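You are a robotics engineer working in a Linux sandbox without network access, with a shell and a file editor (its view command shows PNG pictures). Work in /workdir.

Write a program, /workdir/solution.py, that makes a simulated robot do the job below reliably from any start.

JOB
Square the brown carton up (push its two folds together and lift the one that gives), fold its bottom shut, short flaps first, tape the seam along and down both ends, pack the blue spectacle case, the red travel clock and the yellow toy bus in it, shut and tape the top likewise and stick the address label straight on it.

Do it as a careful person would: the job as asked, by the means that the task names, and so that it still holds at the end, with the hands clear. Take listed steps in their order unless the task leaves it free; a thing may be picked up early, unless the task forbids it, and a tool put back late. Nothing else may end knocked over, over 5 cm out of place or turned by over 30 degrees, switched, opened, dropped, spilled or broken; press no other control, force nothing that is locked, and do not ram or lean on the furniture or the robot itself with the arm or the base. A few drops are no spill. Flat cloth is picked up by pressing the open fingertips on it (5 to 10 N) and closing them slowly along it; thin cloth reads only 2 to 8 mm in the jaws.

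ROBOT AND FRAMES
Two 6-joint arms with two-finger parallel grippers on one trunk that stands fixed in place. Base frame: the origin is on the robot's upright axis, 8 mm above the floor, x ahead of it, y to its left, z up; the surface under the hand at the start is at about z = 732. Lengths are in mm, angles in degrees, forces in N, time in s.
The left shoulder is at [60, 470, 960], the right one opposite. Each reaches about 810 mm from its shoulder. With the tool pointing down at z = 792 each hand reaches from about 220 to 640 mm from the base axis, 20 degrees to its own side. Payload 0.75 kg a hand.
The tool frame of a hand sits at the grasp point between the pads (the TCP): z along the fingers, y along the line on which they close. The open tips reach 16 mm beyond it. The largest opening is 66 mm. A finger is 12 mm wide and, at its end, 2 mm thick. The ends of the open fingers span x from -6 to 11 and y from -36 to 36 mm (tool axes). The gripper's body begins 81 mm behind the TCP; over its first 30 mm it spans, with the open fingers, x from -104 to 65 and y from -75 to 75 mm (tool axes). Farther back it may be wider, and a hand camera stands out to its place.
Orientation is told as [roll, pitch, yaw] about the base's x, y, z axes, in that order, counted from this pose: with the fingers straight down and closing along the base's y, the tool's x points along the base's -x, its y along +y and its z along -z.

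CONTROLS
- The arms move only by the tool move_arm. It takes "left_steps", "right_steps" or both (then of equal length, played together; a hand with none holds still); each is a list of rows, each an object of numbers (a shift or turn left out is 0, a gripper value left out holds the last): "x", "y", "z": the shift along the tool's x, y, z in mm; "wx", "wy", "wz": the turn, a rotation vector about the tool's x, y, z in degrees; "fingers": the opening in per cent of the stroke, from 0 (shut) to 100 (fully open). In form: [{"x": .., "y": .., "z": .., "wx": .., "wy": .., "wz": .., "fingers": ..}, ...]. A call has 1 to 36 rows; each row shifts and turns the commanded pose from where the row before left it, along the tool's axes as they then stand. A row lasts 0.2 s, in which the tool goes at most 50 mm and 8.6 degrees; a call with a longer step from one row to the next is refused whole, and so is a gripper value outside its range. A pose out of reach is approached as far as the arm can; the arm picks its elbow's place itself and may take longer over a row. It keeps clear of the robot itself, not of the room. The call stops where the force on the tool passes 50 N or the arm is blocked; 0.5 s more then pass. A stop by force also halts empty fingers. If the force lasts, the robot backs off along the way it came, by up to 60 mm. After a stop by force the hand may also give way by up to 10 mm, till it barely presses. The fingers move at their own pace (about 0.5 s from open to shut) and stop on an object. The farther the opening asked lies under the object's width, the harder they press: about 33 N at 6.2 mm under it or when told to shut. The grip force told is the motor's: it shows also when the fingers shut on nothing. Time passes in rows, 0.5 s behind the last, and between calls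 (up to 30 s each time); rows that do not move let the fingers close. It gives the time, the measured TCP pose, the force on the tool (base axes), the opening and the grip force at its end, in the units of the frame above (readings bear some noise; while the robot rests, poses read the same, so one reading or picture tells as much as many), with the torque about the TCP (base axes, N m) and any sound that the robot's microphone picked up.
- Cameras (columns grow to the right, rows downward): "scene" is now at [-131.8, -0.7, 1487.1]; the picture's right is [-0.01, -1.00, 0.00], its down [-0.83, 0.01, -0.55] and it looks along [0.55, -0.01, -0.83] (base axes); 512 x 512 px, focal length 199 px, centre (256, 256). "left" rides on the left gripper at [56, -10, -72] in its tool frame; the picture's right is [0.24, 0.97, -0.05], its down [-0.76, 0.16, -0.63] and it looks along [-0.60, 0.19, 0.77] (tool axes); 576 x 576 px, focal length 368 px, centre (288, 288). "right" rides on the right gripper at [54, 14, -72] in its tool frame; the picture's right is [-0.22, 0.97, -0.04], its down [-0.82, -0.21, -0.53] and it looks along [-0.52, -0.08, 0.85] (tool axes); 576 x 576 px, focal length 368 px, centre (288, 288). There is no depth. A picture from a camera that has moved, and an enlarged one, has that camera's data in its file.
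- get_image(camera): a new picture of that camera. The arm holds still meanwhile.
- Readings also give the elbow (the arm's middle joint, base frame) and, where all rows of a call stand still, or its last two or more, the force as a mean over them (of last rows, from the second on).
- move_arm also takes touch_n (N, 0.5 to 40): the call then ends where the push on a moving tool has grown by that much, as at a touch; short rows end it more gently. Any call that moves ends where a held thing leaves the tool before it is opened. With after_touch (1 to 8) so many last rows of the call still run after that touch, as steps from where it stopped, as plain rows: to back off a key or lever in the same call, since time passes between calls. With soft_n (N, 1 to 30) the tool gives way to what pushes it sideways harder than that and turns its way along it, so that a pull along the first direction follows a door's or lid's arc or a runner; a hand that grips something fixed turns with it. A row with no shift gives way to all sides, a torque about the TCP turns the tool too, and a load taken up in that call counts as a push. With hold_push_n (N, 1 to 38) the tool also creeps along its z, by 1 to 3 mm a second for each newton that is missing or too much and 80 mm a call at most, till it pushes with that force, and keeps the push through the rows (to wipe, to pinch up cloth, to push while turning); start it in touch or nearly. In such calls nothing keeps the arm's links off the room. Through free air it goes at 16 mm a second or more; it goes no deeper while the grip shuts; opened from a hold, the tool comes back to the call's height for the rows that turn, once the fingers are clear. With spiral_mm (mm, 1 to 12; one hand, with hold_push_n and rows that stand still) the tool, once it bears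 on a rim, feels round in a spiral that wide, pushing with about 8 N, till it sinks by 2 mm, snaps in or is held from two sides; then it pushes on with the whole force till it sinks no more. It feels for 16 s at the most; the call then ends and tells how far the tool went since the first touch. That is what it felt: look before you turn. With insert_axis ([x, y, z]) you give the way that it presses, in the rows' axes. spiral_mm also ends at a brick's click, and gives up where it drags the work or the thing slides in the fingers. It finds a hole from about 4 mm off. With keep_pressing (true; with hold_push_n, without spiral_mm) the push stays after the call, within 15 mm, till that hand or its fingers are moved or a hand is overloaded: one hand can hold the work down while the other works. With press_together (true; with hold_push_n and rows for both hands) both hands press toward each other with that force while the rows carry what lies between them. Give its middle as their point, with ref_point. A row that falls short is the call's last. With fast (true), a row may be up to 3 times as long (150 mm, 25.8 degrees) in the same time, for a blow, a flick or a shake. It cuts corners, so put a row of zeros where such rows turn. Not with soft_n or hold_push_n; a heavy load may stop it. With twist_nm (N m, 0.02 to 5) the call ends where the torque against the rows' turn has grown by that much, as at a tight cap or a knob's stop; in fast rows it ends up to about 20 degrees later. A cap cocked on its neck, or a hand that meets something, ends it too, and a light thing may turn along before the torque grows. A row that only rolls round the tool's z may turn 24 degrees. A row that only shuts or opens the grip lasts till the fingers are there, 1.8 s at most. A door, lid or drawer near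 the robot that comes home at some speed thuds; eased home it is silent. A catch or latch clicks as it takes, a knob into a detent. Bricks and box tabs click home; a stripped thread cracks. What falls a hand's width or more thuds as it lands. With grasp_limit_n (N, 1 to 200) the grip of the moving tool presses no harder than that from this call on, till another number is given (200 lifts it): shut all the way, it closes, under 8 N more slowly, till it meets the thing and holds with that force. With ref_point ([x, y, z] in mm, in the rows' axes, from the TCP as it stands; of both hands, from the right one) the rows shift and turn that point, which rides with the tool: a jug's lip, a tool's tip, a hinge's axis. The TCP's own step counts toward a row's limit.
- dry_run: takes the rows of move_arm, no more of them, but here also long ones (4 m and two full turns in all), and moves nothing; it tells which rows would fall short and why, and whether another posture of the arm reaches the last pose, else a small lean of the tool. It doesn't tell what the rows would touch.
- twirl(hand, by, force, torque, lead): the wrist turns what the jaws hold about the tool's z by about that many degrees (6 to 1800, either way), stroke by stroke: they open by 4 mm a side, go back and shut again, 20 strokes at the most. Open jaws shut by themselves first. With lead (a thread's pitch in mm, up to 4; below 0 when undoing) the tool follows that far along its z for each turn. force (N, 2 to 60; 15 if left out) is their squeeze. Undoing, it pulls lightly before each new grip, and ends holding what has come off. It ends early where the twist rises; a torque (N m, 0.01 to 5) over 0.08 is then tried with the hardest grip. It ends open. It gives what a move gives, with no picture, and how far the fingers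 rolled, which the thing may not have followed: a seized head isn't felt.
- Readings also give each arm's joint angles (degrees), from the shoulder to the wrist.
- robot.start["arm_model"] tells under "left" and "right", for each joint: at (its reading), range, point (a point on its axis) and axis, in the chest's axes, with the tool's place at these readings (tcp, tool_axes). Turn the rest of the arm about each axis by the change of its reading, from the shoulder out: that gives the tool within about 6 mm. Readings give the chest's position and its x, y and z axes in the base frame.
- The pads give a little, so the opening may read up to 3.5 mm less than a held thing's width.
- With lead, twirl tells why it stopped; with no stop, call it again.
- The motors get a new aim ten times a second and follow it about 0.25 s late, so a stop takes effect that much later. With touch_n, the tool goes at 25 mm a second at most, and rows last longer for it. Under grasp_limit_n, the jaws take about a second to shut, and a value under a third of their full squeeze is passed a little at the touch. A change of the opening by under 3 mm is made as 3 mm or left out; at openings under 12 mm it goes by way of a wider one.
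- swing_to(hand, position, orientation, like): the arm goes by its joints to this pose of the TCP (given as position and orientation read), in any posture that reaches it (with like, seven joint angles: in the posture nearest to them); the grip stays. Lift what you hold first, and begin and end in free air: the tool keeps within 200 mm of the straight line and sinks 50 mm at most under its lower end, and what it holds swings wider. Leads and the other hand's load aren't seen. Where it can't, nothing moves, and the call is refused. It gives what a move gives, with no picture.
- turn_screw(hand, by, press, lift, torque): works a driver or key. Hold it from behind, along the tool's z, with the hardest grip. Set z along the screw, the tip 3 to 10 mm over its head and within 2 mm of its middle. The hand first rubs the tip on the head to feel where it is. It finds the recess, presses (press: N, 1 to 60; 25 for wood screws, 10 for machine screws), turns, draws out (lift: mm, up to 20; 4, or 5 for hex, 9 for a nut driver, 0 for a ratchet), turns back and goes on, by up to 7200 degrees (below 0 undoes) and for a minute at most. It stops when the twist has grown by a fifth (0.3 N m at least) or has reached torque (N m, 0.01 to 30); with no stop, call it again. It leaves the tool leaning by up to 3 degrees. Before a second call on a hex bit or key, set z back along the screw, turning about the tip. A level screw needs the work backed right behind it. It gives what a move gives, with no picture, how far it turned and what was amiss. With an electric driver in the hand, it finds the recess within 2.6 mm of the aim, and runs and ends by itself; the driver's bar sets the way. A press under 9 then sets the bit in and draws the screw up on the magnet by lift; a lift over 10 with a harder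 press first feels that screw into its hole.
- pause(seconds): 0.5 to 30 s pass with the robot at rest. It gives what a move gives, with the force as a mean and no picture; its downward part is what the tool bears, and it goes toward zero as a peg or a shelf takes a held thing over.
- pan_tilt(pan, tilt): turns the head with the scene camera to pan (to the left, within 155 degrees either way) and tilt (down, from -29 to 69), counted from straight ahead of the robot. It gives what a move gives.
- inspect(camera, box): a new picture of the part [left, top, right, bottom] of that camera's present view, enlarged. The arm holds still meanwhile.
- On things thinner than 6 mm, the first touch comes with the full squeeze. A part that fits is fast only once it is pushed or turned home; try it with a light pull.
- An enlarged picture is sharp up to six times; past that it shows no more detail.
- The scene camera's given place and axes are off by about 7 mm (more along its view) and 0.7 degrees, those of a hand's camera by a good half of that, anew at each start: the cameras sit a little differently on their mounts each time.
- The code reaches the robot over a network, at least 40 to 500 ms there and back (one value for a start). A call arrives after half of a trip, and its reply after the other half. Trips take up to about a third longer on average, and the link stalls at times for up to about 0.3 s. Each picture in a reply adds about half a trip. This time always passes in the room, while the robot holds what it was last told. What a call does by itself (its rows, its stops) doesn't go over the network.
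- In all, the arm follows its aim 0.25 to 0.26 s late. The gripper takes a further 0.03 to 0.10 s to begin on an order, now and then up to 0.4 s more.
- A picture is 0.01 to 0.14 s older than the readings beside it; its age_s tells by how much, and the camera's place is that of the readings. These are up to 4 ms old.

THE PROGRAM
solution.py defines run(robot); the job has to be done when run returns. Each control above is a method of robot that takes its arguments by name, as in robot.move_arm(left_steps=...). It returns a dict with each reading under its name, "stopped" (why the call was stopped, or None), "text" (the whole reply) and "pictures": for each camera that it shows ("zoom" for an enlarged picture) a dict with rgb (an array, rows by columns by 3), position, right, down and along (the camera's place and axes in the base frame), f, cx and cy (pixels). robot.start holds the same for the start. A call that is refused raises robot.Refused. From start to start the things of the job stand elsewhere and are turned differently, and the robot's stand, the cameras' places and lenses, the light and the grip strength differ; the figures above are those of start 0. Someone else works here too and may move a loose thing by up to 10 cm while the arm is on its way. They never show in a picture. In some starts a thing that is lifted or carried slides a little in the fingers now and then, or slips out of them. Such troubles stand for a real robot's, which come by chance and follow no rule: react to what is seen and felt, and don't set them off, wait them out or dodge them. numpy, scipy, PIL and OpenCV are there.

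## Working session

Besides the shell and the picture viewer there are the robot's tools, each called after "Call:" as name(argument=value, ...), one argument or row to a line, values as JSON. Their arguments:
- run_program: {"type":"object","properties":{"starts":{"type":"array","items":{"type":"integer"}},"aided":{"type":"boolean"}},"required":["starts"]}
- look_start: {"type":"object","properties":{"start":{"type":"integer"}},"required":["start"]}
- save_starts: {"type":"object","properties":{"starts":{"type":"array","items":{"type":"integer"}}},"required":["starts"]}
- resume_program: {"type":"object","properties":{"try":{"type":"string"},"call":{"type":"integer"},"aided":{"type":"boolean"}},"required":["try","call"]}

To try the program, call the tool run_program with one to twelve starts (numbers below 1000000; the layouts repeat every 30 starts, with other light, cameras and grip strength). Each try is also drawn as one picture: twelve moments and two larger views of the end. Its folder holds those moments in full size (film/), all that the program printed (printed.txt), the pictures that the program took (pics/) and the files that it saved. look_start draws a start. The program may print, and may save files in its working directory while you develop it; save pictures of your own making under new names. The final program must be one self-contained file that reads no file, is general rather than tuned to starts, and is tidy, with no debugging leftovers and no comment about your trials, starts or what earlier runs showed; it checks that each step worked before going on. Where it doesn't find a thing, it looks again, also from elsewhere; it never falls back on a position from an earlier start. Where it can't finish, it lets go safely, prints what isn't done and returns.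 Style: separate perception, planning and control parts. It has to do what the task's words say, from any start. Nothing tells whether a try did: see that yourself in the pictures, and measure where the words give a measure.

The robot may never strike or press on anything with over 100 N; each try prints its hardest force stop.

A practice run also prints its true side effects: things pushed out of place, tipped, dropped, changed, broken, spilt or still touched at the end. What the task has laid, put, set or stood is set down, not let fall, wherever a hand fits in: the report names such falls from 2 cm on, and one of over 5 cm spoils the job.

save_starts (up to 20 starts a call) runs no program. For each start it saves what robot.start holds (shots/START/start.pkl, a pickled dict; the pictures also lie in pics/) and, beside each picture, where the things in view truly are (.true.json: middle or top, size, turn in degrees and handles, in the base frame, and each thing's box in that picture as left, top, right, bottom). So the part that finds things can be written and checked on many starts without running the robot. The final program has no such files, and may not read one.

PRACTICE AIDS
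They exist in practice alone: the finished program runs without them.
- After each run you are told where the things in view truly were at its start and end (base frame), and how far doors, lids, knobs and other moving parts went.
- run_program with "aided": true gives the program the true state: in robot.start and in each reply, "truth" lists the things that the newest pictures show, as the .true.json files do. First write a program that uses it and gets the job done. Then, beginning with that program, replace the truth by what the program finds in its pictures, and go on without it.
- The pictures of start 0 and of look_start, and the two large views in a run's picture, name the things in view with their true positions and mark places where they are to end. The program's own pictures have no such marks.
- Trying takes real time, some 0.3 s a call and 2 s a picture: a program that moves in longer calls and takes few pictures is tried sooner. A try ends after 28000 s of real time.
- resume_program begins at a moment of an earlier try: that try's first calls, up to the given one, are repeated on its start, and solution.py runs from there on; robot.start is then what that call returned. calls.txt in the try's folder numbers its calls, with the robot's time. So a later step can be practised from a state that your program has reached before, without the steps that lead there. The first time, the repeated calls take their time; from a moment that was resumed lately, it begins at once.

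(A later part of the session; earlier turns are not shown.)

```bash
cd /workdir; cat src/q_job.py src/k_plan_pack.py; cat dev/plot.py
```

```text
class Folding(Squaring):
    """Standing the tube up, and bending its flaps."""

    def look_over(self, guess, **latitude):
        """Find the carton with both hands out of the way."""
        self.scene.carton = guess
        self.park(*SIDES)
        return self.find_carton(guess, **latitude)

    @persistent
    def stand_up(self):
        """Lift the tube by a bottom flap and stand it on its head."""
        def slacks(site, boxes):
            yield plan_squeeze(site._replace(corner=90.0), boxes, 180).slack
            yield from closing_slacks(scene, site._replace(corner=90.0), boxes)
            yield plan_lift_by_flap(carton, site.base, boxes).slack

        scene, carton = self.scene, self.look_over(self.scene.carton)
        if not carton.lying:
            return
        site = self.clear_site([carton._replace(base=base, lying=False) for base in sites(scene.table)], slacks)
        near, grasp, lifted, above, down = plan_lift_by_flap(carton, site.base, scene.boxes()).option
        self.travel('right', near, 50)
        self.check_unmoved(self.find_carton(carton).tube, carton.tube)
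        self.rig.move(step=10, right=grasp)
        self.grasp('right', Carton, Load.held_by(down, [site.box], CARTON_WEIGHT), BOARD)
        self.rig.move(step=15, right=lifted)
        self.check_hold('right')
        self.travel('right', above)
        self.set_down('right', down, 21)
        self.release('right', 40)
        self.withdraw('right', 60)
        self.look_over(site, shear=20, bend=15)

    def squeeze(self, holds, force=0.0, off=0.0, step=14):
        if not self.rig.move(step=step, turn=5, **{side: [hold.goal(side, force, off) for hold in holds] for side in SIDES}):
            raise Mishap('the hands were stopped at the carton')

    def carry(self, site):
        """Take the standing carton between both hands and set it down on a site."""
        carton = self.scene.carton
        first, *between, last = plan_carrying(carton, site, self.scene.boxes()).option
        self.travel_both({side: first.raised(40).goal(side, off=18) for side in SIDES})
        self.check_unmoved(self.find_carton(carton, shear=0).base, carton.base)
        self.squeeze([first], off=18)
        self.squeeze([first], step=6)
        self.squeeze([first, first.raised(15)], SQUEEZE, step=5)
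        self.squeeze(between, SQUEEZE)
        for height in range(15, -12, -5):
            self.squeeze([last.raised(height)], SQUEEZE, step=6)
            if max(arm.shortfall[2] for arm in self.arms.values()) < -3:
                break
        self.scene.carton = site
        self.squeeze([last.raised(height + 3)], step=6)
        self.squeeze([last, last.raised(60)], off=18)
        self.look_over(site, bend=0 if site.shut else 15)

    def bring_to_site(self, options, needs):
        """Have the carton stand at the first of some options at which needs(scene, carton, boxes) are met."""
        def slacks(site, boxes):
            if site is not carton:
                yield plan_squeeze(site, boxes, 0).slack
            yield from needs(self.scene, site, boxes)
            if site is not carton:
                yield 2 * plan_carrying(carton, site, boxes).slack

        carton = self.scene.carton
        site = self.clear_site(options, slacks)
        if site is not carton:
            self.carry(site)

    def settle(self, needs):
        """The carton, after it has been carried elsewhere if some needs are not met where it stands."""
        for _ in range(4):
            carton = self.scene.carton
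            if least(functools.partial(needs, self.scene, boxes=self.scene.boxes()))(carton) > 0:
                return carton
            self.bring_to_site([carton] + [carton._replace(base=base) for base in sites(self.scene.table)], needs)
        raise Trouble('the carton does not come to where it can be worked on')

    def bend_flaps(self, planner, needs, rests, pinches=None):
        """Carry out a stroke of both hands, whose last two goals lead away again; gives the angles of the flaps.

        `rests` tells at what angles it should leave which flaps."""
        carton = self.settle(needs)
        ways = planner(carton, self.scene.boxes()).option
        if not ways:
            raise Trouble('the flaps are out of reach')
        self.travel_both({side: way[0] for side, way in ways.items()})
        self.check_unmoved(self.find_carton(carton, shear=0).base, carton.base)
        if self.rig.move(step=9, rest=2, **{side: way[:-2] for side, way in ways.items()}) and pinches:
            self.rig.grip(**pinches)
            self.rig.grip(left=WIDEST, right=WIDEST)
        self.rig.move(step=12, **{side: way[-2:] for side, way in ways.items()})
        flaps = vec(*[rests.get(k, angle) for k, angle in enumerate(carton.flaps)])
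        return self.look_over(carton._replace(flaps=flaps, corner=89.0), bend=100).flaps[list(rests)]

    @persistent
    def pinch_short_flaps(self):
        """Pinch the flaps far past square, so that they stay down; the bottom's not so far that they rise inside."""
        carton = self.scene.carton
        pinches = {side: 14 if carton.under or 45 < carton.flaps[k] < 86 else 19 for side, k in SHORT_FLAPS.items()}
        return self.bend_flaps(plan_short_flaps, closing_slacks, {LEFT: 90, RIGHT: 90}, pinches)

    def fold_short_flaps(self):
        for allowed in (7, 11, 16, 24):
            if np.maximum(90 - self.pinch_short_flaps(), 0).sum() < allowed:
                return
        raise Trouble('the short flaps do not stay down')

    @persistent
    def fold_long_flaps(self):
        if self.bend_flaps(plan_long_flaps, closing_slacks, {FRONT: 48, BACK: 48}).min() < 36:
            raise Mishap('the long flaps do not stay in')

    @persistent
    def spread_flaps(self):
        if self.bend_flaps(plan_spreading, filling_slacks, {FRONT: SPREAD, BACK: SPREAD}).max() > SPREAD + 11:
            raise Mishap('the long flaps do not stay apart')

    @persistent
    def turn_over(self):
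        if not self.look_over(self.scene.carton).under:
            self.bring_to_site([Carton.standing(base, 90.0) for base in sites(self.scene.table)], filling_slacks)


# ======================================================================================
# Planning: packing and labelling
# ======================================================================================

# Each item's place across the carton and over the table, and the cant that lets the hand past the walls.
# The case and the bus lie side by side, the clock on both of them.
PACKED = {CASE: (22, 9, 10), BUS: (-36, 12, -14), CLOCK: (-6, 46, 0)}
PACKING_LEANS = (20, 24, 28, 31)


def packed_pose(carton, thing, lean):
    """Where an item is set down. Along the carton it lies so that the leaning hand is midway between the ends."""
    y, z, cant = PACKED[thing.kind]
    x = min(1.7 * lean - 31, 7 if thing.kind is CLOCK else LENGTH / 2 - thing.size[0] / 2 - 9)
    return carton.base @ Pose(vec(x, y, z), rot_x(cant))


def packing_slack(carton, boxes, thing, lean):
    tool = packed_pose(carton, thing, lean) @ item_grasp(thing, lean)
    return Room('left', boxes).slack([tool, tool.shifted(190 * UP)])


def plan_packing(scene, thing):
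    """The item, turned as the left hand is to take it, and the hand's lean."""
    room = Room('left', scene.boxes(but=[thing.kind]) + [scene.carton.box, scene.top(12)])

    def slacks(option):
        yield room.slack(from_above(option[0].pose @ item_grasp(*option)), 6)
        yield packing_slack(scene.carton, scene.fixtures(), *option)

    return best_of(((alike, lean) for lean in PACKING_LEANS for alike in thing.turns()), least(slacks))


LABEL_HELD = 17.0                   # how much of the label's free end is between the fingers
LABEL_PLACE = upright(0, 20, BOARD, 0)      # in the rim's frame
HELD_LABEL = Load([Box(upright(0, 0, 0, 0), vec(-45, -30, 0), vec(45, 30, 115))], 0.0, TIP, TIP)


class LabelGrip(namedtuple('LabelGrip', 'turn lean roll')):
    """How the left hand pinches the label's free end. That end is stiff, so the leaning fingers hold it a little high."""

    def poses(self, label, shifts):
        axes = tool_axes(0, self.lean, self.roll) @ rot_y(self.turn)
        return [label @ tip_pose((LABEL_HELD - LABEL_LENGTH / 2 + x, 0, z), axes) for x, z in shifts]

    def taking(self, scene):
        label = scene.things[LABEL].pose.shifted(FEEDER_HEIGHT * UP)
        return self.poses(label, ((-40, 40), (-36, -1), (0, -1), (0, 5), (-10, 16), (-20, 80)))

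    def laying(self, place):
        """From above and then in an arc about the label's far end, which comes down first."""
        free = LABEL_LENGTH - LABEL_HELD
        arc = [(free * (1 - cos(angle)), free * sin(angle) + 2) for angle in (30, 20, 10, 3)]
        return self.poses(place, [(arc[0][0], 100)] + arc)

    def leaving(self, place):
        return self.poses(place, ((0, 5), (-30, 5), (-45, 20), (-60, 70)))


def plan_label(scene, carton, boxes):
    at_feeder = Room('left', [box for box in boxes if box.pose is not scene.feeder.pose] + [carton.box, scene.top()], 30)

    def slacks(grip):
        yield at_feeder.slack(grip.taking(scene))
        yield laying_slack(carton, boxes, grip)

    return best_of((LabelGrip(*values) for values in around(either_way(45, 15), (65, 58), (90, -90))), least(slacks))


def laying_slack(carton, boxes, grip):
    place = carton.rim @ LABEL_PLACE
    return Room('left', boxes, 0).slack(grip.laying(place) + grip.leaving(place))


def plan_smoothing(carton, boxes):
    """Tool axes with which both right fingertips reach all over the label."""
    room = Room('right', boxes, 50)
    spots = (carton.rim @ LABEL_PLACE).at(np.outer((-0.5, 0.5), LABEL_LENGTH * EX))
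    return best_of((tool_axes(carton.base.yaw + 180 - turn, lean, roll) for turn, (lean, roll) in
                    around((0, 25), ((15, 180), (45, 0), (25, 180)))),
                   lambda axes: room.slack([tip_pose(spot, axes) for spot in spots]))


def filling_slacks(scene, carton, boxes):
    """What has to hold for the carton to be packed, shut and taped where it stands."""
    spread = carton._replace(flaps=vec(SPREAD, 0, SPREAD, 0))
    yield Blocks(boxes).gaps(spread.outline()).min() / 20
    yield best_of(PACKING_LEANS, lambda lean: packing_slack(carton, boxes, scene.things[CASE], lean)).slack
    yield plan_spreading(carton, boxes).slack
    yield from closing_slacks(scene, spread, boxes)


def labelling_slacks(scene, carton, boxes):
    yield scene.edge_distance(carton.box.corners()).min() / 20 - 0.2
    yield Blocks(boxes).gaps(carton.outline()).min() / 20
    yield plan_smoothing(carton, boxes).slack
    yield plan_label(scene, carton, boxes).slack


from lib import *
def plot(sc,extra=(),label='',k=2.6,hands=()):
    im=np.full((int(750/k),int(1250/k),3),255,np.uint8); px=lambda P:np.round(np.stack([(500-P[...,1])/k,(830-P[...,0])/k],-1)).astype(np.int32)
    def hull(P,c): cv2.polylines(im,[cv2.convexHull(px(P))],True,c,1,cv2.LINE_AA)
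    hull(sc.things[TABLE].solids()[0],(150,150,150))
    for b in sc.fixtures(): hull(b.corners(),(0,0,0))
    for kk,c in ((GUN,(255,0,0)),(CASE,(0,0,255)),(BUS,(200,160,0)),(CLOCK,(255,0,0)),(LABEL,(0,150,150))):
        if kk in sc.things:
            for s in sc.things[kk].solids(): hull(s,c)
    hull(sc.carton.box.corners(),(150,80,0))
    for e in extra: hull(e,(0,170,0))
    for h in SIDES: cv2.circle(im,tuple(px(Kinematics(h).shoulder)),int(590/k),(200,200,255),1)
    cv2.putText(im,label,(3,16),0,0.55,(0,0,0),1); return im
```

```bash
cd /workdir/dev; cat > t1.py <<'E'
import sys; sys.argv=['x','a','0']
from sim import *
from plot import plot
ims=[]
for st in (6,8,9,15,18,20,21,22,24,26,1,3):
    j=make(st); sc=j.scene
    ims.append(plot(sc,[Carton.standing(sites(sc.table)[0],90.).box.corners()],str(st)))
cv2.imwrite('/workdir/tmp/m.png',np.vstack([np.hstack(ims[i:i+3]) for i in range(0,12,3)])[...,::-1])
E
python3 t1.py; sed -n 1,75p ../src/e_things.py; sed -n 1,60p ../src/g_scene.py
```

```text
# ======================================================================================
# Perception: the rigid things on the table
# ======================================================================================

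def rounded_block(low, high, radius):
    octant = np.array([unit(v) for v in itertools.product((0, 1), repeat=3) if any(v)])
    signs = box_corners((-1, -1, -1), (1, 1, 1))
    inner = box_corners(np.add(low, radius), np.subtract(high, radius))
    return (inner[:, None] + radius * signs[:, None] * octant).reshape(-1, 3)


def drum(x, y, radius, *heights):
    turn = np.arange(0, 360, 15)
    return np.vstack([np.column_stack([x + radius * cos(turn), y + radius * sin(turn), 0 * turn + z]) for z in heights])


class Kind:
    """What a thing looks like: convex solids in its own frame (origin on the table), and coloured spots."""

    def __init__(self, name, solids, spots, yaws, least, varies=False):
        self.name, self.solids, self.yaws, self.least, self.varies = name, solids, yaws, least, varies
        self.spots = {colour: np.array(points, float) for colour, points in spots.items()}
        self.low, self.high = np.vstack(solids).min(0) * (1, 1, 0), np.vstack(solids).max(0)
        self.spacing = float(np.clip(norm(self.high - self.low) / 22, 5, 30))


CASE = Kind('spectacle case', [rounded_block((-76, -27.4, 0), (76, 27.4, 36), 14)],
            {'blue': grid((-55, -20, 20, 55), (-14, 14), (34,))}, np.arange(-90, 90, 10), 0.75, varies=True)
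CLOCK = Kind('travel clock', [drum(0, 0, 23.5, 26), rounded_block((-27.3, -27.3, 0), (27.3, 27.3, 26), 5)],
             {'pale': drum(0, 0, 14, 26)[::4], 'red': grid((-23, 23), (-23, 23), (24,))},
             np.arange(-45, 45, 15), 0.7, varies=True)
BUS = Kind('toy bus', [drum(x, 9, 9, 17, 21) @ rot_x(90).T for x in (-30, 30)]
           + [rounded_block((-50, -18.5, 6), (50, 18.5, 40), 4)],
           {'dark': grid((-33, -27, 27, 33), (-20,), (9,)), 'warm': grid((-35, 0, 35), (-9, 9), (40,))},
           np.arange(-180, 180, 10), 0.8, varies=True)
ROLLER = vec(293, -30, 31)
ROLLER_RADIUS = 13.0
GUN_GRIP = vec(105, 0, 29)
GUN_FRAME = box_corners((120, -45, 0), (300, 10, 58))
GUN = Kind('tape gun', [drum(184, 29, 38, 56), drum(184, 29, 53.5, 6, 55), drum(*ROLLER[:2], 12.5, 56),
                        rounded_block((0, -13, 11), (127, 13, 47), 6)],
           {'red': [(x, 0, 40) for x in (20, 60, 100)] + drum(184, 29, 25, 56)[::5].tolist()},
           np.arange(-180, 180, 6), 0.75)
LABEL_LENGTH, LABEL_WIDTH, FEEDER_HEIGHT = 114.0, 76.0, 75.0
LABEL = Kind('address label', [grid((-57, 57), (-38, 38), (FEEDER_HEIGHT,))],
             {'pale': grid((-50, -10, 15, 50), (-32, 32), (FEEDER_HEIGHT,)),
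              'dark': grid((0, 40, 66), (-47, 47), (FEEDER_HEIGHT,))}, np.arange(-80, 81, 8), 0.9)
LEAFLET = Kind('leaflet', [np.array([(x, y, z) for x, z in ((0, 3), (124, 265)) for y in (-210, 210)], float)],
               {'pale': [(124 * t, y, 265 * t) for t in (0.1, 0.35, 0.6) for y in (-190, 0, 190)]},
               np.arange(-40, 41, 4), 0.7)
TABLE = Kind('table', [grid((-350, 350), (-625, 625), (0,))], {}, np.arange(-24, 25, 1), 0.08)


class Thing(namedtuple('Thing', 'kind pose stretch score')):
    """A thing as found: where it lies, and how much longer, wider and higher it is than its kind."""

    def solids(self):
        return [self.pose.at(solid * self.stretch) for solid in self.kind.solids]

    def lines(self, picture):
        return silhouettes(picture, self.solids(), self.kind.spacing)

    @property
    def size(self):
        return (self.kind.high - self.kind.low) * self.stretch

    @property
    def box(self):
        return Box(self.pose, self.kind.low * self.stretch, self.kind.high * self.stretch)

    def boxes(self):
        if self.kind is not GUN:
            return [self.box]
        return [Box(self.pose, solid.min(0) * (1, 1, 0), solid.max(0)) for solid in GUN.solids[1:] + [GUN_FRAME]]

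# ======================================================================================
# Perception: the whole scene
# ======================================================================================

ITEMS = (CASE, BUS, CLOCK)


class Scene:
    """Where everything was last seen. `view(point, reach)` takes a picture."""

    def __init__(self, calibration, view):
        self.calibration, self.view = calibration, view
        self.things, self.carton = {}, None
        self.taken = set()

    @property
    def table(self):
        return self.calibration.table

    @property
    def feeder(self):
        return Box(self.things[LABEL].pose, vec(-36, -60, 0), vec(86, 60, FEEDER_HEIGHT))

    def solids(self, kind):
        return self.things[kind].solids() + ([self.feeder.corners()] if kind is LABEL else [])

    def edge_distance(self, points):
        """How far inside the table's edges each point lies."""
        return (TABLE.high - np.abs(self.things[TABLE].pose.local(points)))[..., :2].min(-1)

    def places(self, middle, reach, step):
        places = area(vec(*middle[:2], self.table), reach, reach, step)
        return places[self.edge_distance(places) > 10]

    def fixtures(self):
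        """Boxes round all that has to stay where it is, but for the gun."""
        leaflet = self.things[LEAFLET].pose
        board = Box(leaflet @ Pose(np.zeros(3), rot_y(25)), vec(-3, -213, -60), vec(150, 213, 296))
        label = Box(self.feeder.pose, vec(-58, -38, FEEDER_HEIGHT - 8), vec(0, 38, FEEDER_HEIGHT))
        return [board, self.feeder, label, ROBOT_PLATE]

    def boxes(self, but=()):
        loose = [self.things[kind] for kind in (GUN, *ITEMS) if kind not in self.taken and kind not in but]
        return self.fixtures() + [box for thing in loose for box in thing.boxes()]

    def top(self, lowered=0.0):
        return Box(upright(0, 0, self.table - lowered, 0), vec(-2e3, -2e3, -500), vec(2e3, 2e3, 0))

    def survey(self):
        """Find everything on the table; gives the name of the first thing that is not found, or None."""
        def spot(x, y):
            return vec(x, y, self.table)

        def find(finder, kind, places):
            self.things[kind] = thing = finder.find(kind, places)
            if thing and kind is not TABLE:
                for each in (whole, left, right):
                    each.ignore(self.solids(kind))
            return thing
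```

View /workdir/tmp/m.png

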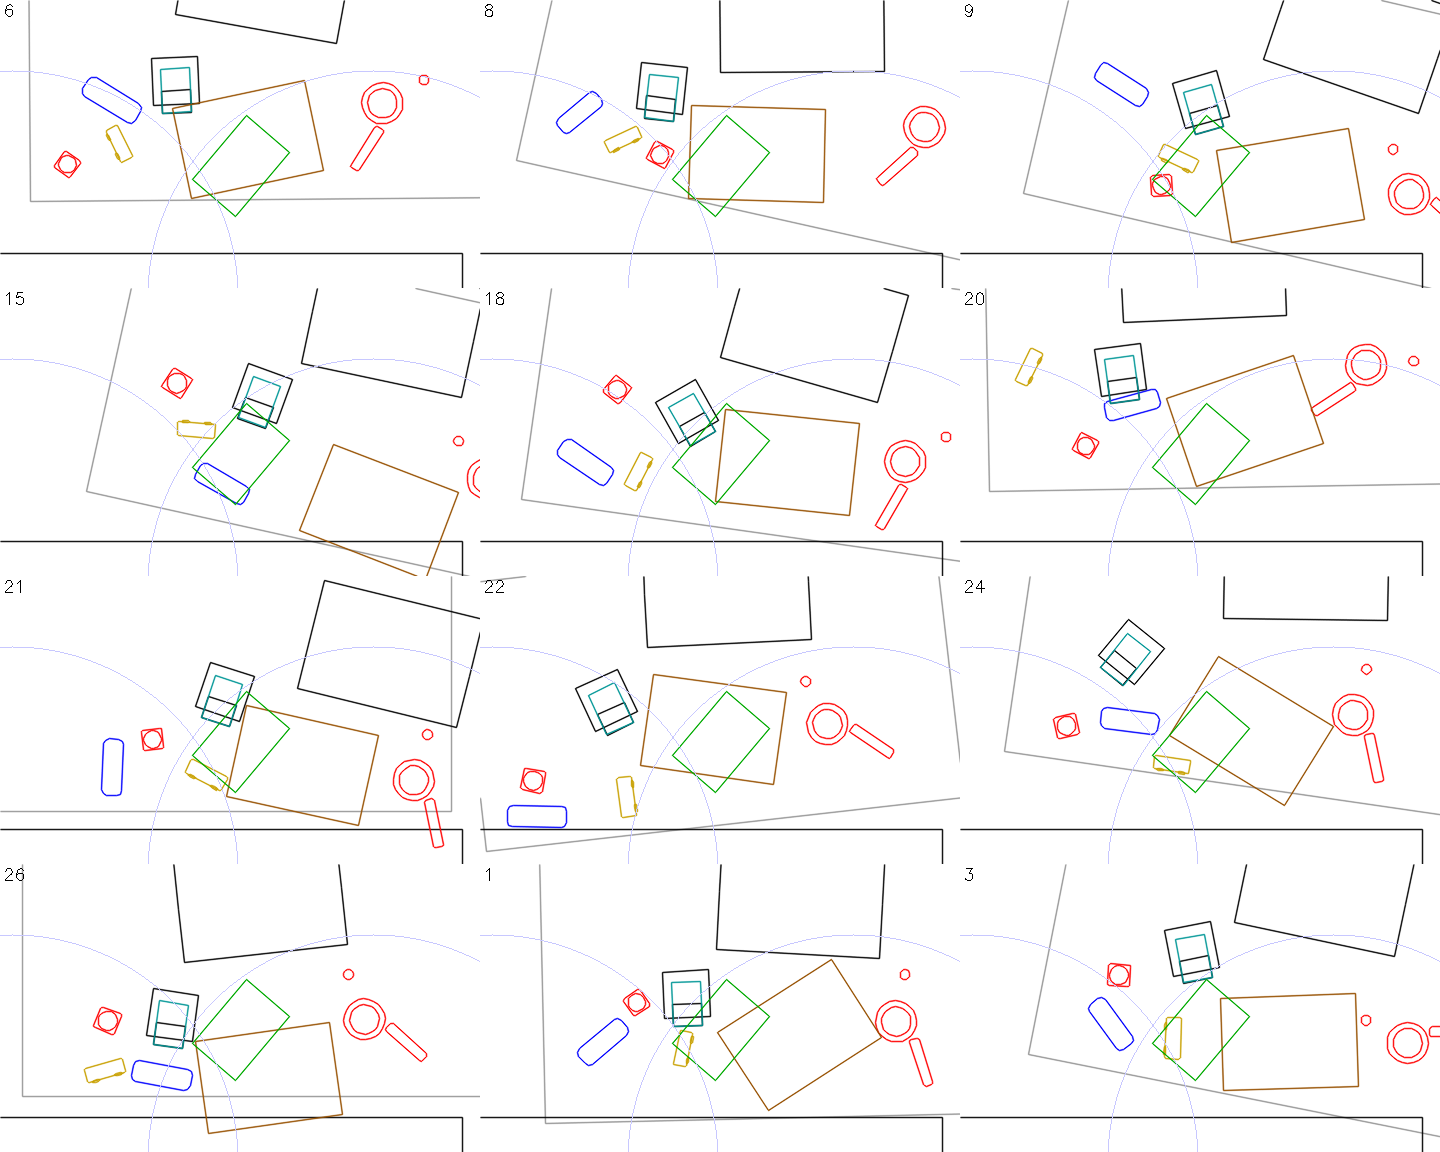

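```bash
cd /workdir/dev; cat > maps.py <<'E'
import sys; ARG=sys.argv[1:]; sys.argv=['x','a','0']
from sim import *
import multiprocessing as mp
def tests(sc,c,boxes):
    top=bool(c.under); sp=c._replace(flaps=vec(SPREAD,0,SPREAD,0)) if top else c
    yield 'o',lambda:Blocks(boxes).gaps(sp.outline()).min()/20
    yield 'T',lambda:taping_slack(sp,boxes,gun_grasp())
    for ch,p in (('h',plan_seam_hold),('i',plan_side_hold),('S',plan_short_flaps),('L',plan_long_flaps)): yield ch,lambda:p(sp,boxes).slack
    if top:
        yield 'P',lambda:best_of(PACKING_LEANS, lambda lean: packing_slack(c, boxes, sc.things[CASE], lean)).slack
        yield 'D',lambda:plan_spreading(c,boxes).slack
        yield 'Q',lambda:plan_squeeze(c,boxes,0).slack
    else: yield 'Q',lambda:plan_squeeze(c,boxes,180).slack
    yield 'e',lambda:sc.edge_distance(c.base.at([(END,0,0),(0,-SIDE,0)])).min()/20-.7
def cell(a):
    x,y,yaw,under=a; c=Carton.standing(upright(x,y,sc.table,yaw),under); lo=1
    for ch,f in tests(sc,c,boxes):
        s=f(); lo=min(lo,s)
        if s<=0: return ch
    return '#' if lo>.5 else '+'
st=int(ARG[0]); j=make(abs(st)); sc=j.scene; boxes=sc.fixtures() if st>0 else [ROBOT_PLATE]
Y=range(80,-320,-20); YAW=(-70,-60,-50,-40,-30,-20,-10)
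with mp.Pool(2) as P:
  for under in eval(ARG[1]+','):
    print('under',under,'y from 80 to -300; yaws',YAW)
    for x in range(480,250,-20):
        print(x,' | '.join(''.join(P.map(cell,[(x,y,yaw,float(under)) for y in Y])) for yaw in YAW))
E
OMP_NUM_THREADS=1 python3 maps.py -22 0,90
```

```text
under 0 y from 80 to -300; yaws (-70, -60, -50, -40, -30, -20, -10)
480 TTTTTTTTTTTTThhhhhhh | TTTTTTTTTTiihhhhhhhh | TTTTTTTiiiiihhhhhhhh | TTTTTSSSSSihhhhhhhhh | TTTTTSSSSSShhhhhhhhh | TTTTTTTTTTTTThhhhhhh | TTTTTTTTTTTTTTTTTTTT
460 TTTTTTTTTTTTThhhhhhh | TTTTTTTTTTiiihhhhhhh | TTTTTTTSiiiihhhhhhhh | TTTTSSSSSSSihhhhhhhh | TTTSSSSSSSShhhhhhhhh | TTTTTTTTTShhhhhhhhhh | TTTTTTTTTTTTTTTTTTTT
440 TTTTTTTTTTTTThhhhhhh | TTTTTTTTTTiiihhhhhhh | TTTTTTTS+iiiihhhhhhh | TTTTSSSSSS##hhhhhhhh | TTSSSSSSSSSShhhhhhhh | TTTTTTSSSShhhhhhhhhh | TTTTTTTTTTTTThhhhhhh
420 TTTTTTTTTTTTTihhhhhh | TTTTTTTTTTiiiihhhhhh | TTTTTTT+##iiiihhhhhh | TTTTSSSS+####hhhhhhh | TTSSSSSSSSS#hhhhhhhh | TTTTSSSSSSShhhhhhhhh | TTTTTTTTThhhhhhhhhhh
400 TTTTTTTTTTTTTihhhhhh | TTTTTTTTTTiiiihhhhhh | TTTTTTT+++++iihhhhhh | TTTTSSS######hhhhhhh | TSSSSSSSS###hhhhhhhh | TTTSSSSSSSShhhhhhhhh | TTTTTTTSSShhhhhhhhhh
380 TTTTTTTTTTTTiiihhhhh | TTTTTTTTTTiiiiihhhhh | TTTTTTT+++##+ihhhhhh | TTTTS+#######+hhhhhh | TSSSSSS+####+hhhhhhh | TSSSSSSSSS#hhhhhhhhh | TTTTTSSSSShhhhhhhhhh
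360 TTTTTTTTTTTTiiihhhhh | TTTTTTTTTT+iiiihhhhh | TTTTTTT++####iihhhhh | TTTT++########hhhhhh | TSSSSS+######hhhhhhh | SSSSSSSS+##+hhhhhhhh | TTTSSSSSSShhhhhhhhhh
340 TTTTTTTTTTTTiiiihhhh | TTTTTTTTTTQ+iiiihhhh | TTTTTTT#######ihhhhh | TTTT+#########hhhhhh | TSSSS########hhhhhhh | SSSSSSS#####hhhhhhhh | TTSSSSSSS#hhhhhhhhhh
320 TTTTTTTTTTTTiiiihhhh | TTTTTTTTTTQ++iiihhhh | TTTTTTT########hhhhh | TTTT+#########hhhhhh | TSSS+########hhhhhhh | SSSSSS######hhhhhhhh | TSSSSSSS##+hhhhhhhhh
300 TTTTTTTTTTTTiiiihhhh | TTTTTTTTTT++++iihhhh | TTTTTTT+++++++++hhhh | TTTTT++++++++++hhhhh | TSS+++++++++++hhhhhh | SSSSS+++++++hhhhhhhh | SSSSSSS++++hhhhhhhhh
280 TTTTTTTTTTTTiiiiihhh | oooooooooooooooooooo | oooooooooooooooooooo | oooooooooooooooooooo | oooooooooooooooooooo | oooooooooooooooooooo | oooooooooooooooooooo
260 oooooooooooooooooooo | oooooooooooooooooooo | oooooooooooooooooooo | oooooooooooooooooooo | oooooooooooooooooooo | oooooooooooooooooooo | oooooooooooooooooooo
under 90 y from 80 to -300; yaws (-70, -60, -50, -40, -30, -20, -10)
480 TTTTTTTTTTTTThhhhhhh | TTTTTTTTTTiiihhhhhhh | TTTTTTTiiiiiihhhhhhh | TTTSSSSSSSiiihhhhhhh | TTTSSSSSSSSShhhhhhhT | TTTTTTTTTSShTTTTTTTT | TTTTTTTTTTTTTTTTTTTT
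460 TTTTTTTTTTTTThhhhhhh | TTTTTTTTTTiiiihhhhhh | TTTTTTTPPiiiiihhhhhh | TTTSSSSSSPPPihhhhhhh | TSSSSSSSSSSShhhhhhhh | TTTTTTSSSSShhhTTTTTT | TTTTTTTTTTTTTTTTTTTT
440 TTTTTTTTTTTTiihhhhhh | TTTTTTTTTiiiiihhhhhh | TTTTTT++PPiiiihhhhhh | TTTSSSSSPPPPPihhhhhh | SSSSSSSSSSPPPhhhhhhh | TTTTSSSSSSShhhhhTTTT | TTTTTTTTTTTTTTTTTTTT
420 TTTTTTTTTTTTTiihhhhh | TTTTTTTTTiiiiiihhhhh | TTTTTT+#+PPiiiihhhhh | TTTSSS##PPPPPPhhhhhh | SSSSSSSSPPPPPhhhhhhh | TTSSSSSSSSSPhhhhhTTT | TTTTTTTSTTTTTTTTTTTT
400 TTTTTTTTTTTTTiihhhhh | TTTTTTTTTPiiiiihhhhh | TTTTTT+##PPPiiihhhhh | TTTSS####PPPPPhhhhhh | SSSSSSS#PPPPPhhhhhhh | SSSSSSSSSPPPhhhhhhTT | TTTTTSSSSSSTTTTTTTTT
380 TTTTTTTTTTTTTiiihhhh | TTTTTTTTTQPiiiiihhhh | TTTTTT+##+PPPiihhhhh | TTTS+####PPPPPPhhhhh | SSSSSSQQQPPPPPhhhhhh | SSSSSSSSPPPPhhhhhhhh | TTTSSSSSSSPhhhTTTTTT
360 TTTTTTTTTTTTTTiihhhh | TTTTTTTTTTPPiiiihhhh | TTTTTT++##PPPPiihhhh | TTTQQQQQQQPPPPPhhhhh | SSSSQQQQQPPPPPhhhhhh | TTTTTTTTTTTTTTTTTTTT | TTTTTTTTTTTTTTTTTTTT
340 TTTTTTTTTTTTTTiiihhh | TTTTTTTTTTTPPiiiihhh | TTTTTTT++++PPPPihhhh | TTTTQQQQQQPPPPPhhhhh | TTTTTTTTTTTTTTTTTTTT | TTTTTTTTTTTTTTTTTTTT | TTTTTTTTTTTTTTTTTTTT
320 TTTTTTTTTTTTTTiiihhh | TTTTTTTTTTTPPiiiihhh | TTTTTTTQQQQPPPPPhhhh | TTTTTTTTTTTTTTTTTTTT | TTTTTTTTTTTTTTTTTTTT | TTTTTTTTTTTTTTTTTTTT | TTTTTTTTTTTTTTTTTTTT
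300 TTTTTTTTTTTTTTiiihhh | TTTTTTTTTTTQPPiiihhh | TTTTTTTTTTTTTTTTTTTT | TTTTTTTTTTTTTTTTTTTT | TTTTTTTTTTTTTTTTTTTT | TTTTTTTTTTTTTTTTTTTT | TTTTTTTTTTTTTTTTTTTT
280 TTTTTTTTTTTTTTiiiihh | oooooooooooooooooooo | oooooooooooooooooooo | oooooooooooooooooooo | oooooooooooooooooooo | oooooooooooooooooooo | oooooooooooooooooooo
260 oooooooooooooooooooo | oooooooooooooooooooo | oooooooooooooooooooo | oooooooooooooooooooo | oooooooooooooooooooo | oooooooooooooooooooo | oooooooooooooooooooo
```

```bash
cd /workdir/dev; sed -i 's/^Y=range.*/Y=range(0,-260,-20); YAW=(-64,-58,-52,-46,-40,-34,-28)/; s/y from 80 to -300/y from 0 to -240/; s/range(480,250,-20)/range(440,290,-20)/' maps.py; for s in 9 15 18 21; do echo == $s; OMP_NUM_THREADS=1 python3 maps.py $s 0,90 | grep -v under; done
```

```text
== 9
440 ooooooooooohh | Toooooooooooh | ooooooooooohh | Toooooooooohh | ooooooooooohh | ooooooooooooh | ooooooooooooh
420 Tooooooooohhh | Tooooooooohhh | Tooooooooohhh | TToooooooohhh | Sooooooooohhh | Soooooooooohh | SSooooooooohh
400 Tooooooiiihhh | TTooooooiihhh | TToooooooihhh | TToooooooohhh | SSoooooooohhh | SSSooooooohhh | SSSoooooooohh
380 TTToTTTiiiihh | TTToooiiiiihh | TTooooooiihhh | TT#ooooo+ihhh | SS++ooooohhhh | SSS+oooooohhh | SSSS+ooooohhh
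360 TTTTTTTiiiihh | TTTTTQ+iiiihh | TTTT++###iihh | TT##+++###hhh | S+###o++##hhh | SS++++o++hhhh | SSS++++o+hhhh
340 TTTTTTTiiiihh | TTTTTQ++iiihh | TTTT+####+ihh | TT########+hh | +#########hhh | +########hhhh | SS+######hhhh
320 TTTTTTTQiiiih | TTTTT+++#iiih | TTTT######ihh | TT#########hh | +#########hhh | +########+hhh | S########hhhh
300 TTTTTTTQ+iiih | TTTTTT++##iih | TTTT+++++++ih | TT+++++++++hh | T++++++++++hh | ooooooooooooo | +++++++++hhhh
440 oooooooooihhh | Tooooooooihhh | oooooooooohhh | Tooooooooohhh | ooooooooooohh | ooooooooooohh | ooooooooooooh
420 Tooooooiiiihh | Toooooooiiihh | Toooooooiiihh | TToooooooihhh | TooooooooPhhh | TToooooooohhh | TTooooooooohh
400 Toooooiiiiihh | TToooooiiiihh | TToooooPiiihh | TTooooooPiihh | TToooooooPhhh | TTTooooooohhh | TTTTooooooohh
380 TTToTTTiiiiih | TTToooPiiiiih | TTToooooPiihh | TTToooooPPihh | TTTToooooPPhh | TTTToooooohhh | TTTTTooooohhh
360 TTTTTTTiiiiih | TTTTT+PPiiiih | TTT+++PPPPiih | TTTT++PPPPPhh | TTTTToPPPPPhh | TTTTTToPPPhhh | TTTTTTToPPhhh
340 TTTTTTTTiiiii | TTTTT++PPiiih | TTT+++PPPPiih | TTQQQQPPPPPPh | TTTTTQPPPPPhh | TTTTTTTTTTTTT | TTTTTTTTTTTTT
320 TTTTTTTTiiiii | TTTTTT+PPPiii | TTTQQQQPPPPih | TTTTTTTTTTTTT | TTTTTTTTTTTTT | TTTTTTTTTTTTT | TTTTTTTTTTTTT
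300 TTTTTTTTPiiii | TTTTTTQPPPPii | TTTTTTTTTTTTT | TTTTTTTTTTTTT | TTTTTTTTTTTTT | ooooooooooooo | TTTTTTTTTTTTT
== 15
440 TTooooooooooo | TTooooooooooo | TTooooooooooo | TTooooooooooo | SSooooooooooo | Soooooooooooo | Soooooooooooo
420 TTooooooooooo | TTToooooooooh | TTToooooooooo | TTSoooooooooo | SSSoooooooooo | SSooooooooooo | SSooooooooooo
400 TTTooooooohhh | TTToooooooohh | TTToooooooohh | TT++ooooooooh | SSS+ooooooooh | SSSSooooooooo | SSSSooooooooo
380 TTTooooooiihh | TTTToooooiihh | TTTToooooohhh | TT+++ooooohhh | S++++oooooohh | SSS++oooooooh | SSSS+oooooooh
360 TTTTTToiiiihh | TTTTTQoiiiihh | TTTT++oo+iihh | TT++++oooohhh | S+++++ooooohh | SS+++++oooohh | SSS++++oooooh
340 TTTTTTTiiiihh | TTTTTQ++iiihh | TTTT+##+#+ihh | TT#####++#+hh | ++++###+++hhh | ++++++##+ohhh | SS+++++##hohh
320 TTTTTTTQiiiih | TTTTT++++iiih | TTTT######+hh | TT#########hh | +#########hhh | +#+######+hhh | S++++####hhhh
300 TTTTTTTQ+iiih | TTTTTT++##iih | TTTT+++++++ih | TT+++++++++hh | T++++++++++hh | ooooooooooooo | +++++++++hhhh
440 TTooooooooooo | TTooooooooooo | TTToooooooooo | TTToooooooooo | TTooooooooooo | Toooooooooooo | Soooooooooooo
420 TTToooooooooo | TTToooooooooh | TTToooooooooh | TTToooooooooo | TTTTooooooooo | TTTTooooooooo | STToooooooooo
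400 TTToooooooihh | TTToooooooihh | TTTTooooooohh | TTTTooooooohh | TTTTToooooooh | TTTTTTooooooh | STTTTTooooooo
380 TTToooooiiiih | TTTToooooiiih | TTTTooooooihh | TTTTToooooihh | TTTTTTooooohh | TTTTTTToooooh | TTTTTTToooooh
360 TTTTTToiiiiih | TTTTT+oPiiiih | TTTTTTooPPiih | TTTTTTooooPhh | TTTTTTooooohh | TTTTTTToooohh | STTTTTToooooh
340 TTTTTTTTiiiii | TTTTT++PPiiih | TTTT++PPPPiih | TTTTTTPPPPPPh | QQTTTTTPPPPhh | TTTTTTTTToTTT | TTTTTTTTTToTT
320 TTTTTTTTiiiii | TTTTTT+PPPiii | TTTQQQQPPPPih | TTTTTTTTTTTTT | TTTTTTTTTTTTT | TTTTTTTTTTTTT | TTTTTTTTTTTTT
300 TTTTTTTTPiiii | TTTTTTQPPPPii | TTTTTTTTTTTTT | TTTTTTTTTTTTT | TTTTTTTTTTTTT | ooooooooooooo | TTTTTTTTTTTTT
== 18
440 ooooooooooooh | ooooooooooooh | ooooooooooohh | oooooooooohhh | oooooooooohhh | oooooooooohhh | ooooooooohhhh
420 ooooooooooohh | oooooooooohhh | oooooooooohhh | ooooooooohhhh | ooooooooohhhh | ooooooooohhhh | ooooooooohhhh
400 oooooooooihhh | ooooooooiihhh | ooooooooiihhh | ooooooooiihhh | oooooooo+hhhh | oooooooo+hhhh | oooooooohhhhh
380 oooooooiiiihh | oooooooiiiihh | ooooooo+iihhh | ooooooo+#ihhh | ooooooo+#+hhh | ooooooo+#hhhh | ooooooo+hhhhh
360 oooooTTiiiihh | oooooQQiiiihh | ooooo+###iihh | oooooo+###hhh | ooooooo###hhh | ooooooo+#hhhh | oooooooo+hhhh
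340 oooTTTTiiiiih | oooTTQ++iiihh | oooo+####+ihh | ooooo+####+hh | ooooo+####hhh | oooooo+##+hhh | oooooo+##hhhh
320 TTTTTTTQiiiih | ooTTT++++iiih | oooT######+hh | oooo+######hh | oooo+#####hhh | ooooo+####hhh | oooooo+##hhhh
300 TTTTTTTQ+iiih | TTTTTT++##iih | TTTT+++++++ih | To+++++++++hh | o+o++++++++hh | ooooooooooooo | +++o+++++hhhh
440 ooooooooooooh | ooooooooooooh | oooooooooohhh | oooooooooihTT | ooooooooohTTT | oooooooooTTTT | oooooooooTTTT
420 ooooooooooohh | ooooooooioihh | ooooooooiiihh | ooooooooiihhh | ooooooooPPhhh | ooooooooPhhhT | ooooooooPhhTT
400 oooooooiiiihh | ooooooiiiiihh | ooooooPPiiihh | ooooooPPPiihh | oooooooPPPhhh | oooooooPPPhhh | ooooooooPhhhh
380 oooooTTiiiiih | ooooTPPiiiiih | ooooo+PPPiihh | oooooPPPPPihh | ooooooPPPPPhh | ooooooPPPPhhh | oooooooPPhhhh
360 ooTTTTTiiiiih | oooTT+PPiiiih | oooo+#PPPPiih | ooooo#PPPPPhh | ooooooPPPPPhh | ooooooPPPPhhh | oooooooPPPhhh
340 ooTTTTTTiiiii | oooTT++PPiiih | oooo+++PPPiih | ooooQQPPPPPPh | oooooQPPPPPhh | ooooooTTTTTTT | ooooooTTTTTTT
320 TTTTTTTTiiiii | ooTTTT+PPPiii | oooQQQQPPPPih | ooooTTTTTTTTT | ooooTTTTTTTTT | TooooTTTTTTTT | ooooooTTTTTTT
300 TTTTTTTTPiiii | TTTTTTTQPPPii | TTTTTTTTTTTTT | ToTTTTTTTTTTT | oToTTTTTTTTTT | ooooooooooooo | TTToTTTTTTTTT
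== 21
440 ooooooooooooo | ooooooooooooT | ooooooooooooT | oooooooooooTT | oooooooooooTT | ooooooooooTTT | ooooooooooTTT
420 oooooooooohhh | oooooooooohhh | ooooooooohhTT | oooooooooTTTT | ooooooooooTTT | ooooooooooTTT | ooooooooooTTT
400 oooooooooihhh | oooooooooihhh | oooooooooihhh | ooooooooiihhh | ooooooooohhTT | oooooooooTTTT | oooooooooTTTT
380 oooooooiiiihh | oooooooiiiihh | ooooooooiihhh | oooooooo+ihhh | oooooooo++hhh | oooooooo+hhhh | ooooooooohhhT
360 ooooTTTiiiihh | oooooo+iiiihh | oooooo+##iihh | ooooooo###hhh | ooooooo+##hhh | oooooooo#hhhh | oooooooo+hhhh
340 ooTTTTTiiiihh | ooooTQ++iiihh | ooooo####+ihh | ooooo+####+hh | +ooooo+###hhh | ++ooooo##hhhh | SSooooo+#hhhh
320 TTTTTTTQiiiih | TTTTT++++iiih | TTTT######+hh | TT+o#######hh | +#+oo+####hhh | +#++o++##+hhh | S+++oo++#hhhh
300 TTTTTTTQeiiih | TTTTTT++++iih | TTTT+++++++ih | TT+++++++++hh | T++++++++++hh | ooooooooooooo | +++++++++hhhh
440 ooooooooooooo | ooooooooooooT | oooooooooooTT | oooooooooooTT | oooooooooooTT | ooooooooooTTT | ooooooooooTTT
420 ooooooooooihT | ooooooooooTTT | oooooooooTTTT | oooooooooTTTT | ooooooooooTTT | ooooooooooTTT | oooooooooTTTT
400 ooooooooiiihh | oooooooooiihT | oooooooooTTTT | ooooooooTTTTT | ooooooooTTTTT | oooooooooTTTT | oooooooooTTTT
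380 oooooToiiiiih | ooooooPiiiiih | ooooooPPPiihh | oooooooPPPTTT | oooooooPTTTTT | ooooooooPTTTT | ooooooooTTTTT
360 ooooTTTiiiiih | ooooT+PPiiiih | ooooo+PPPPiih | ooooooPPPPPhh | ToooooPPPPPhT | TooooooPPPhTT | TTooooooPPTTT
340 ooTTTTTTiiiii | ooooT++PPiiih | ooooo+PPPPiih | oooooQPPPPPPh | ToooooPPPPPhh | TToooooTTTTTT | TToooooTTTTTT
320 TTTTTTTTiiiii | TTTTTT+PPPiii | TTTQQQQPPPPih | TTToTTTTTTTTT | TTTooTTTTTTTT | TTTToTTTTTTTT | TTTTooTTTTTTT
300 TTTTTTTTPiiii | TTTTTTQPPPPii | TTTTTTTTTTTTT | TTTTTTTTTTTTT | TTTTTTTTTTTTT | ooooooooooooo | TTTTTTTTTTTTT
```

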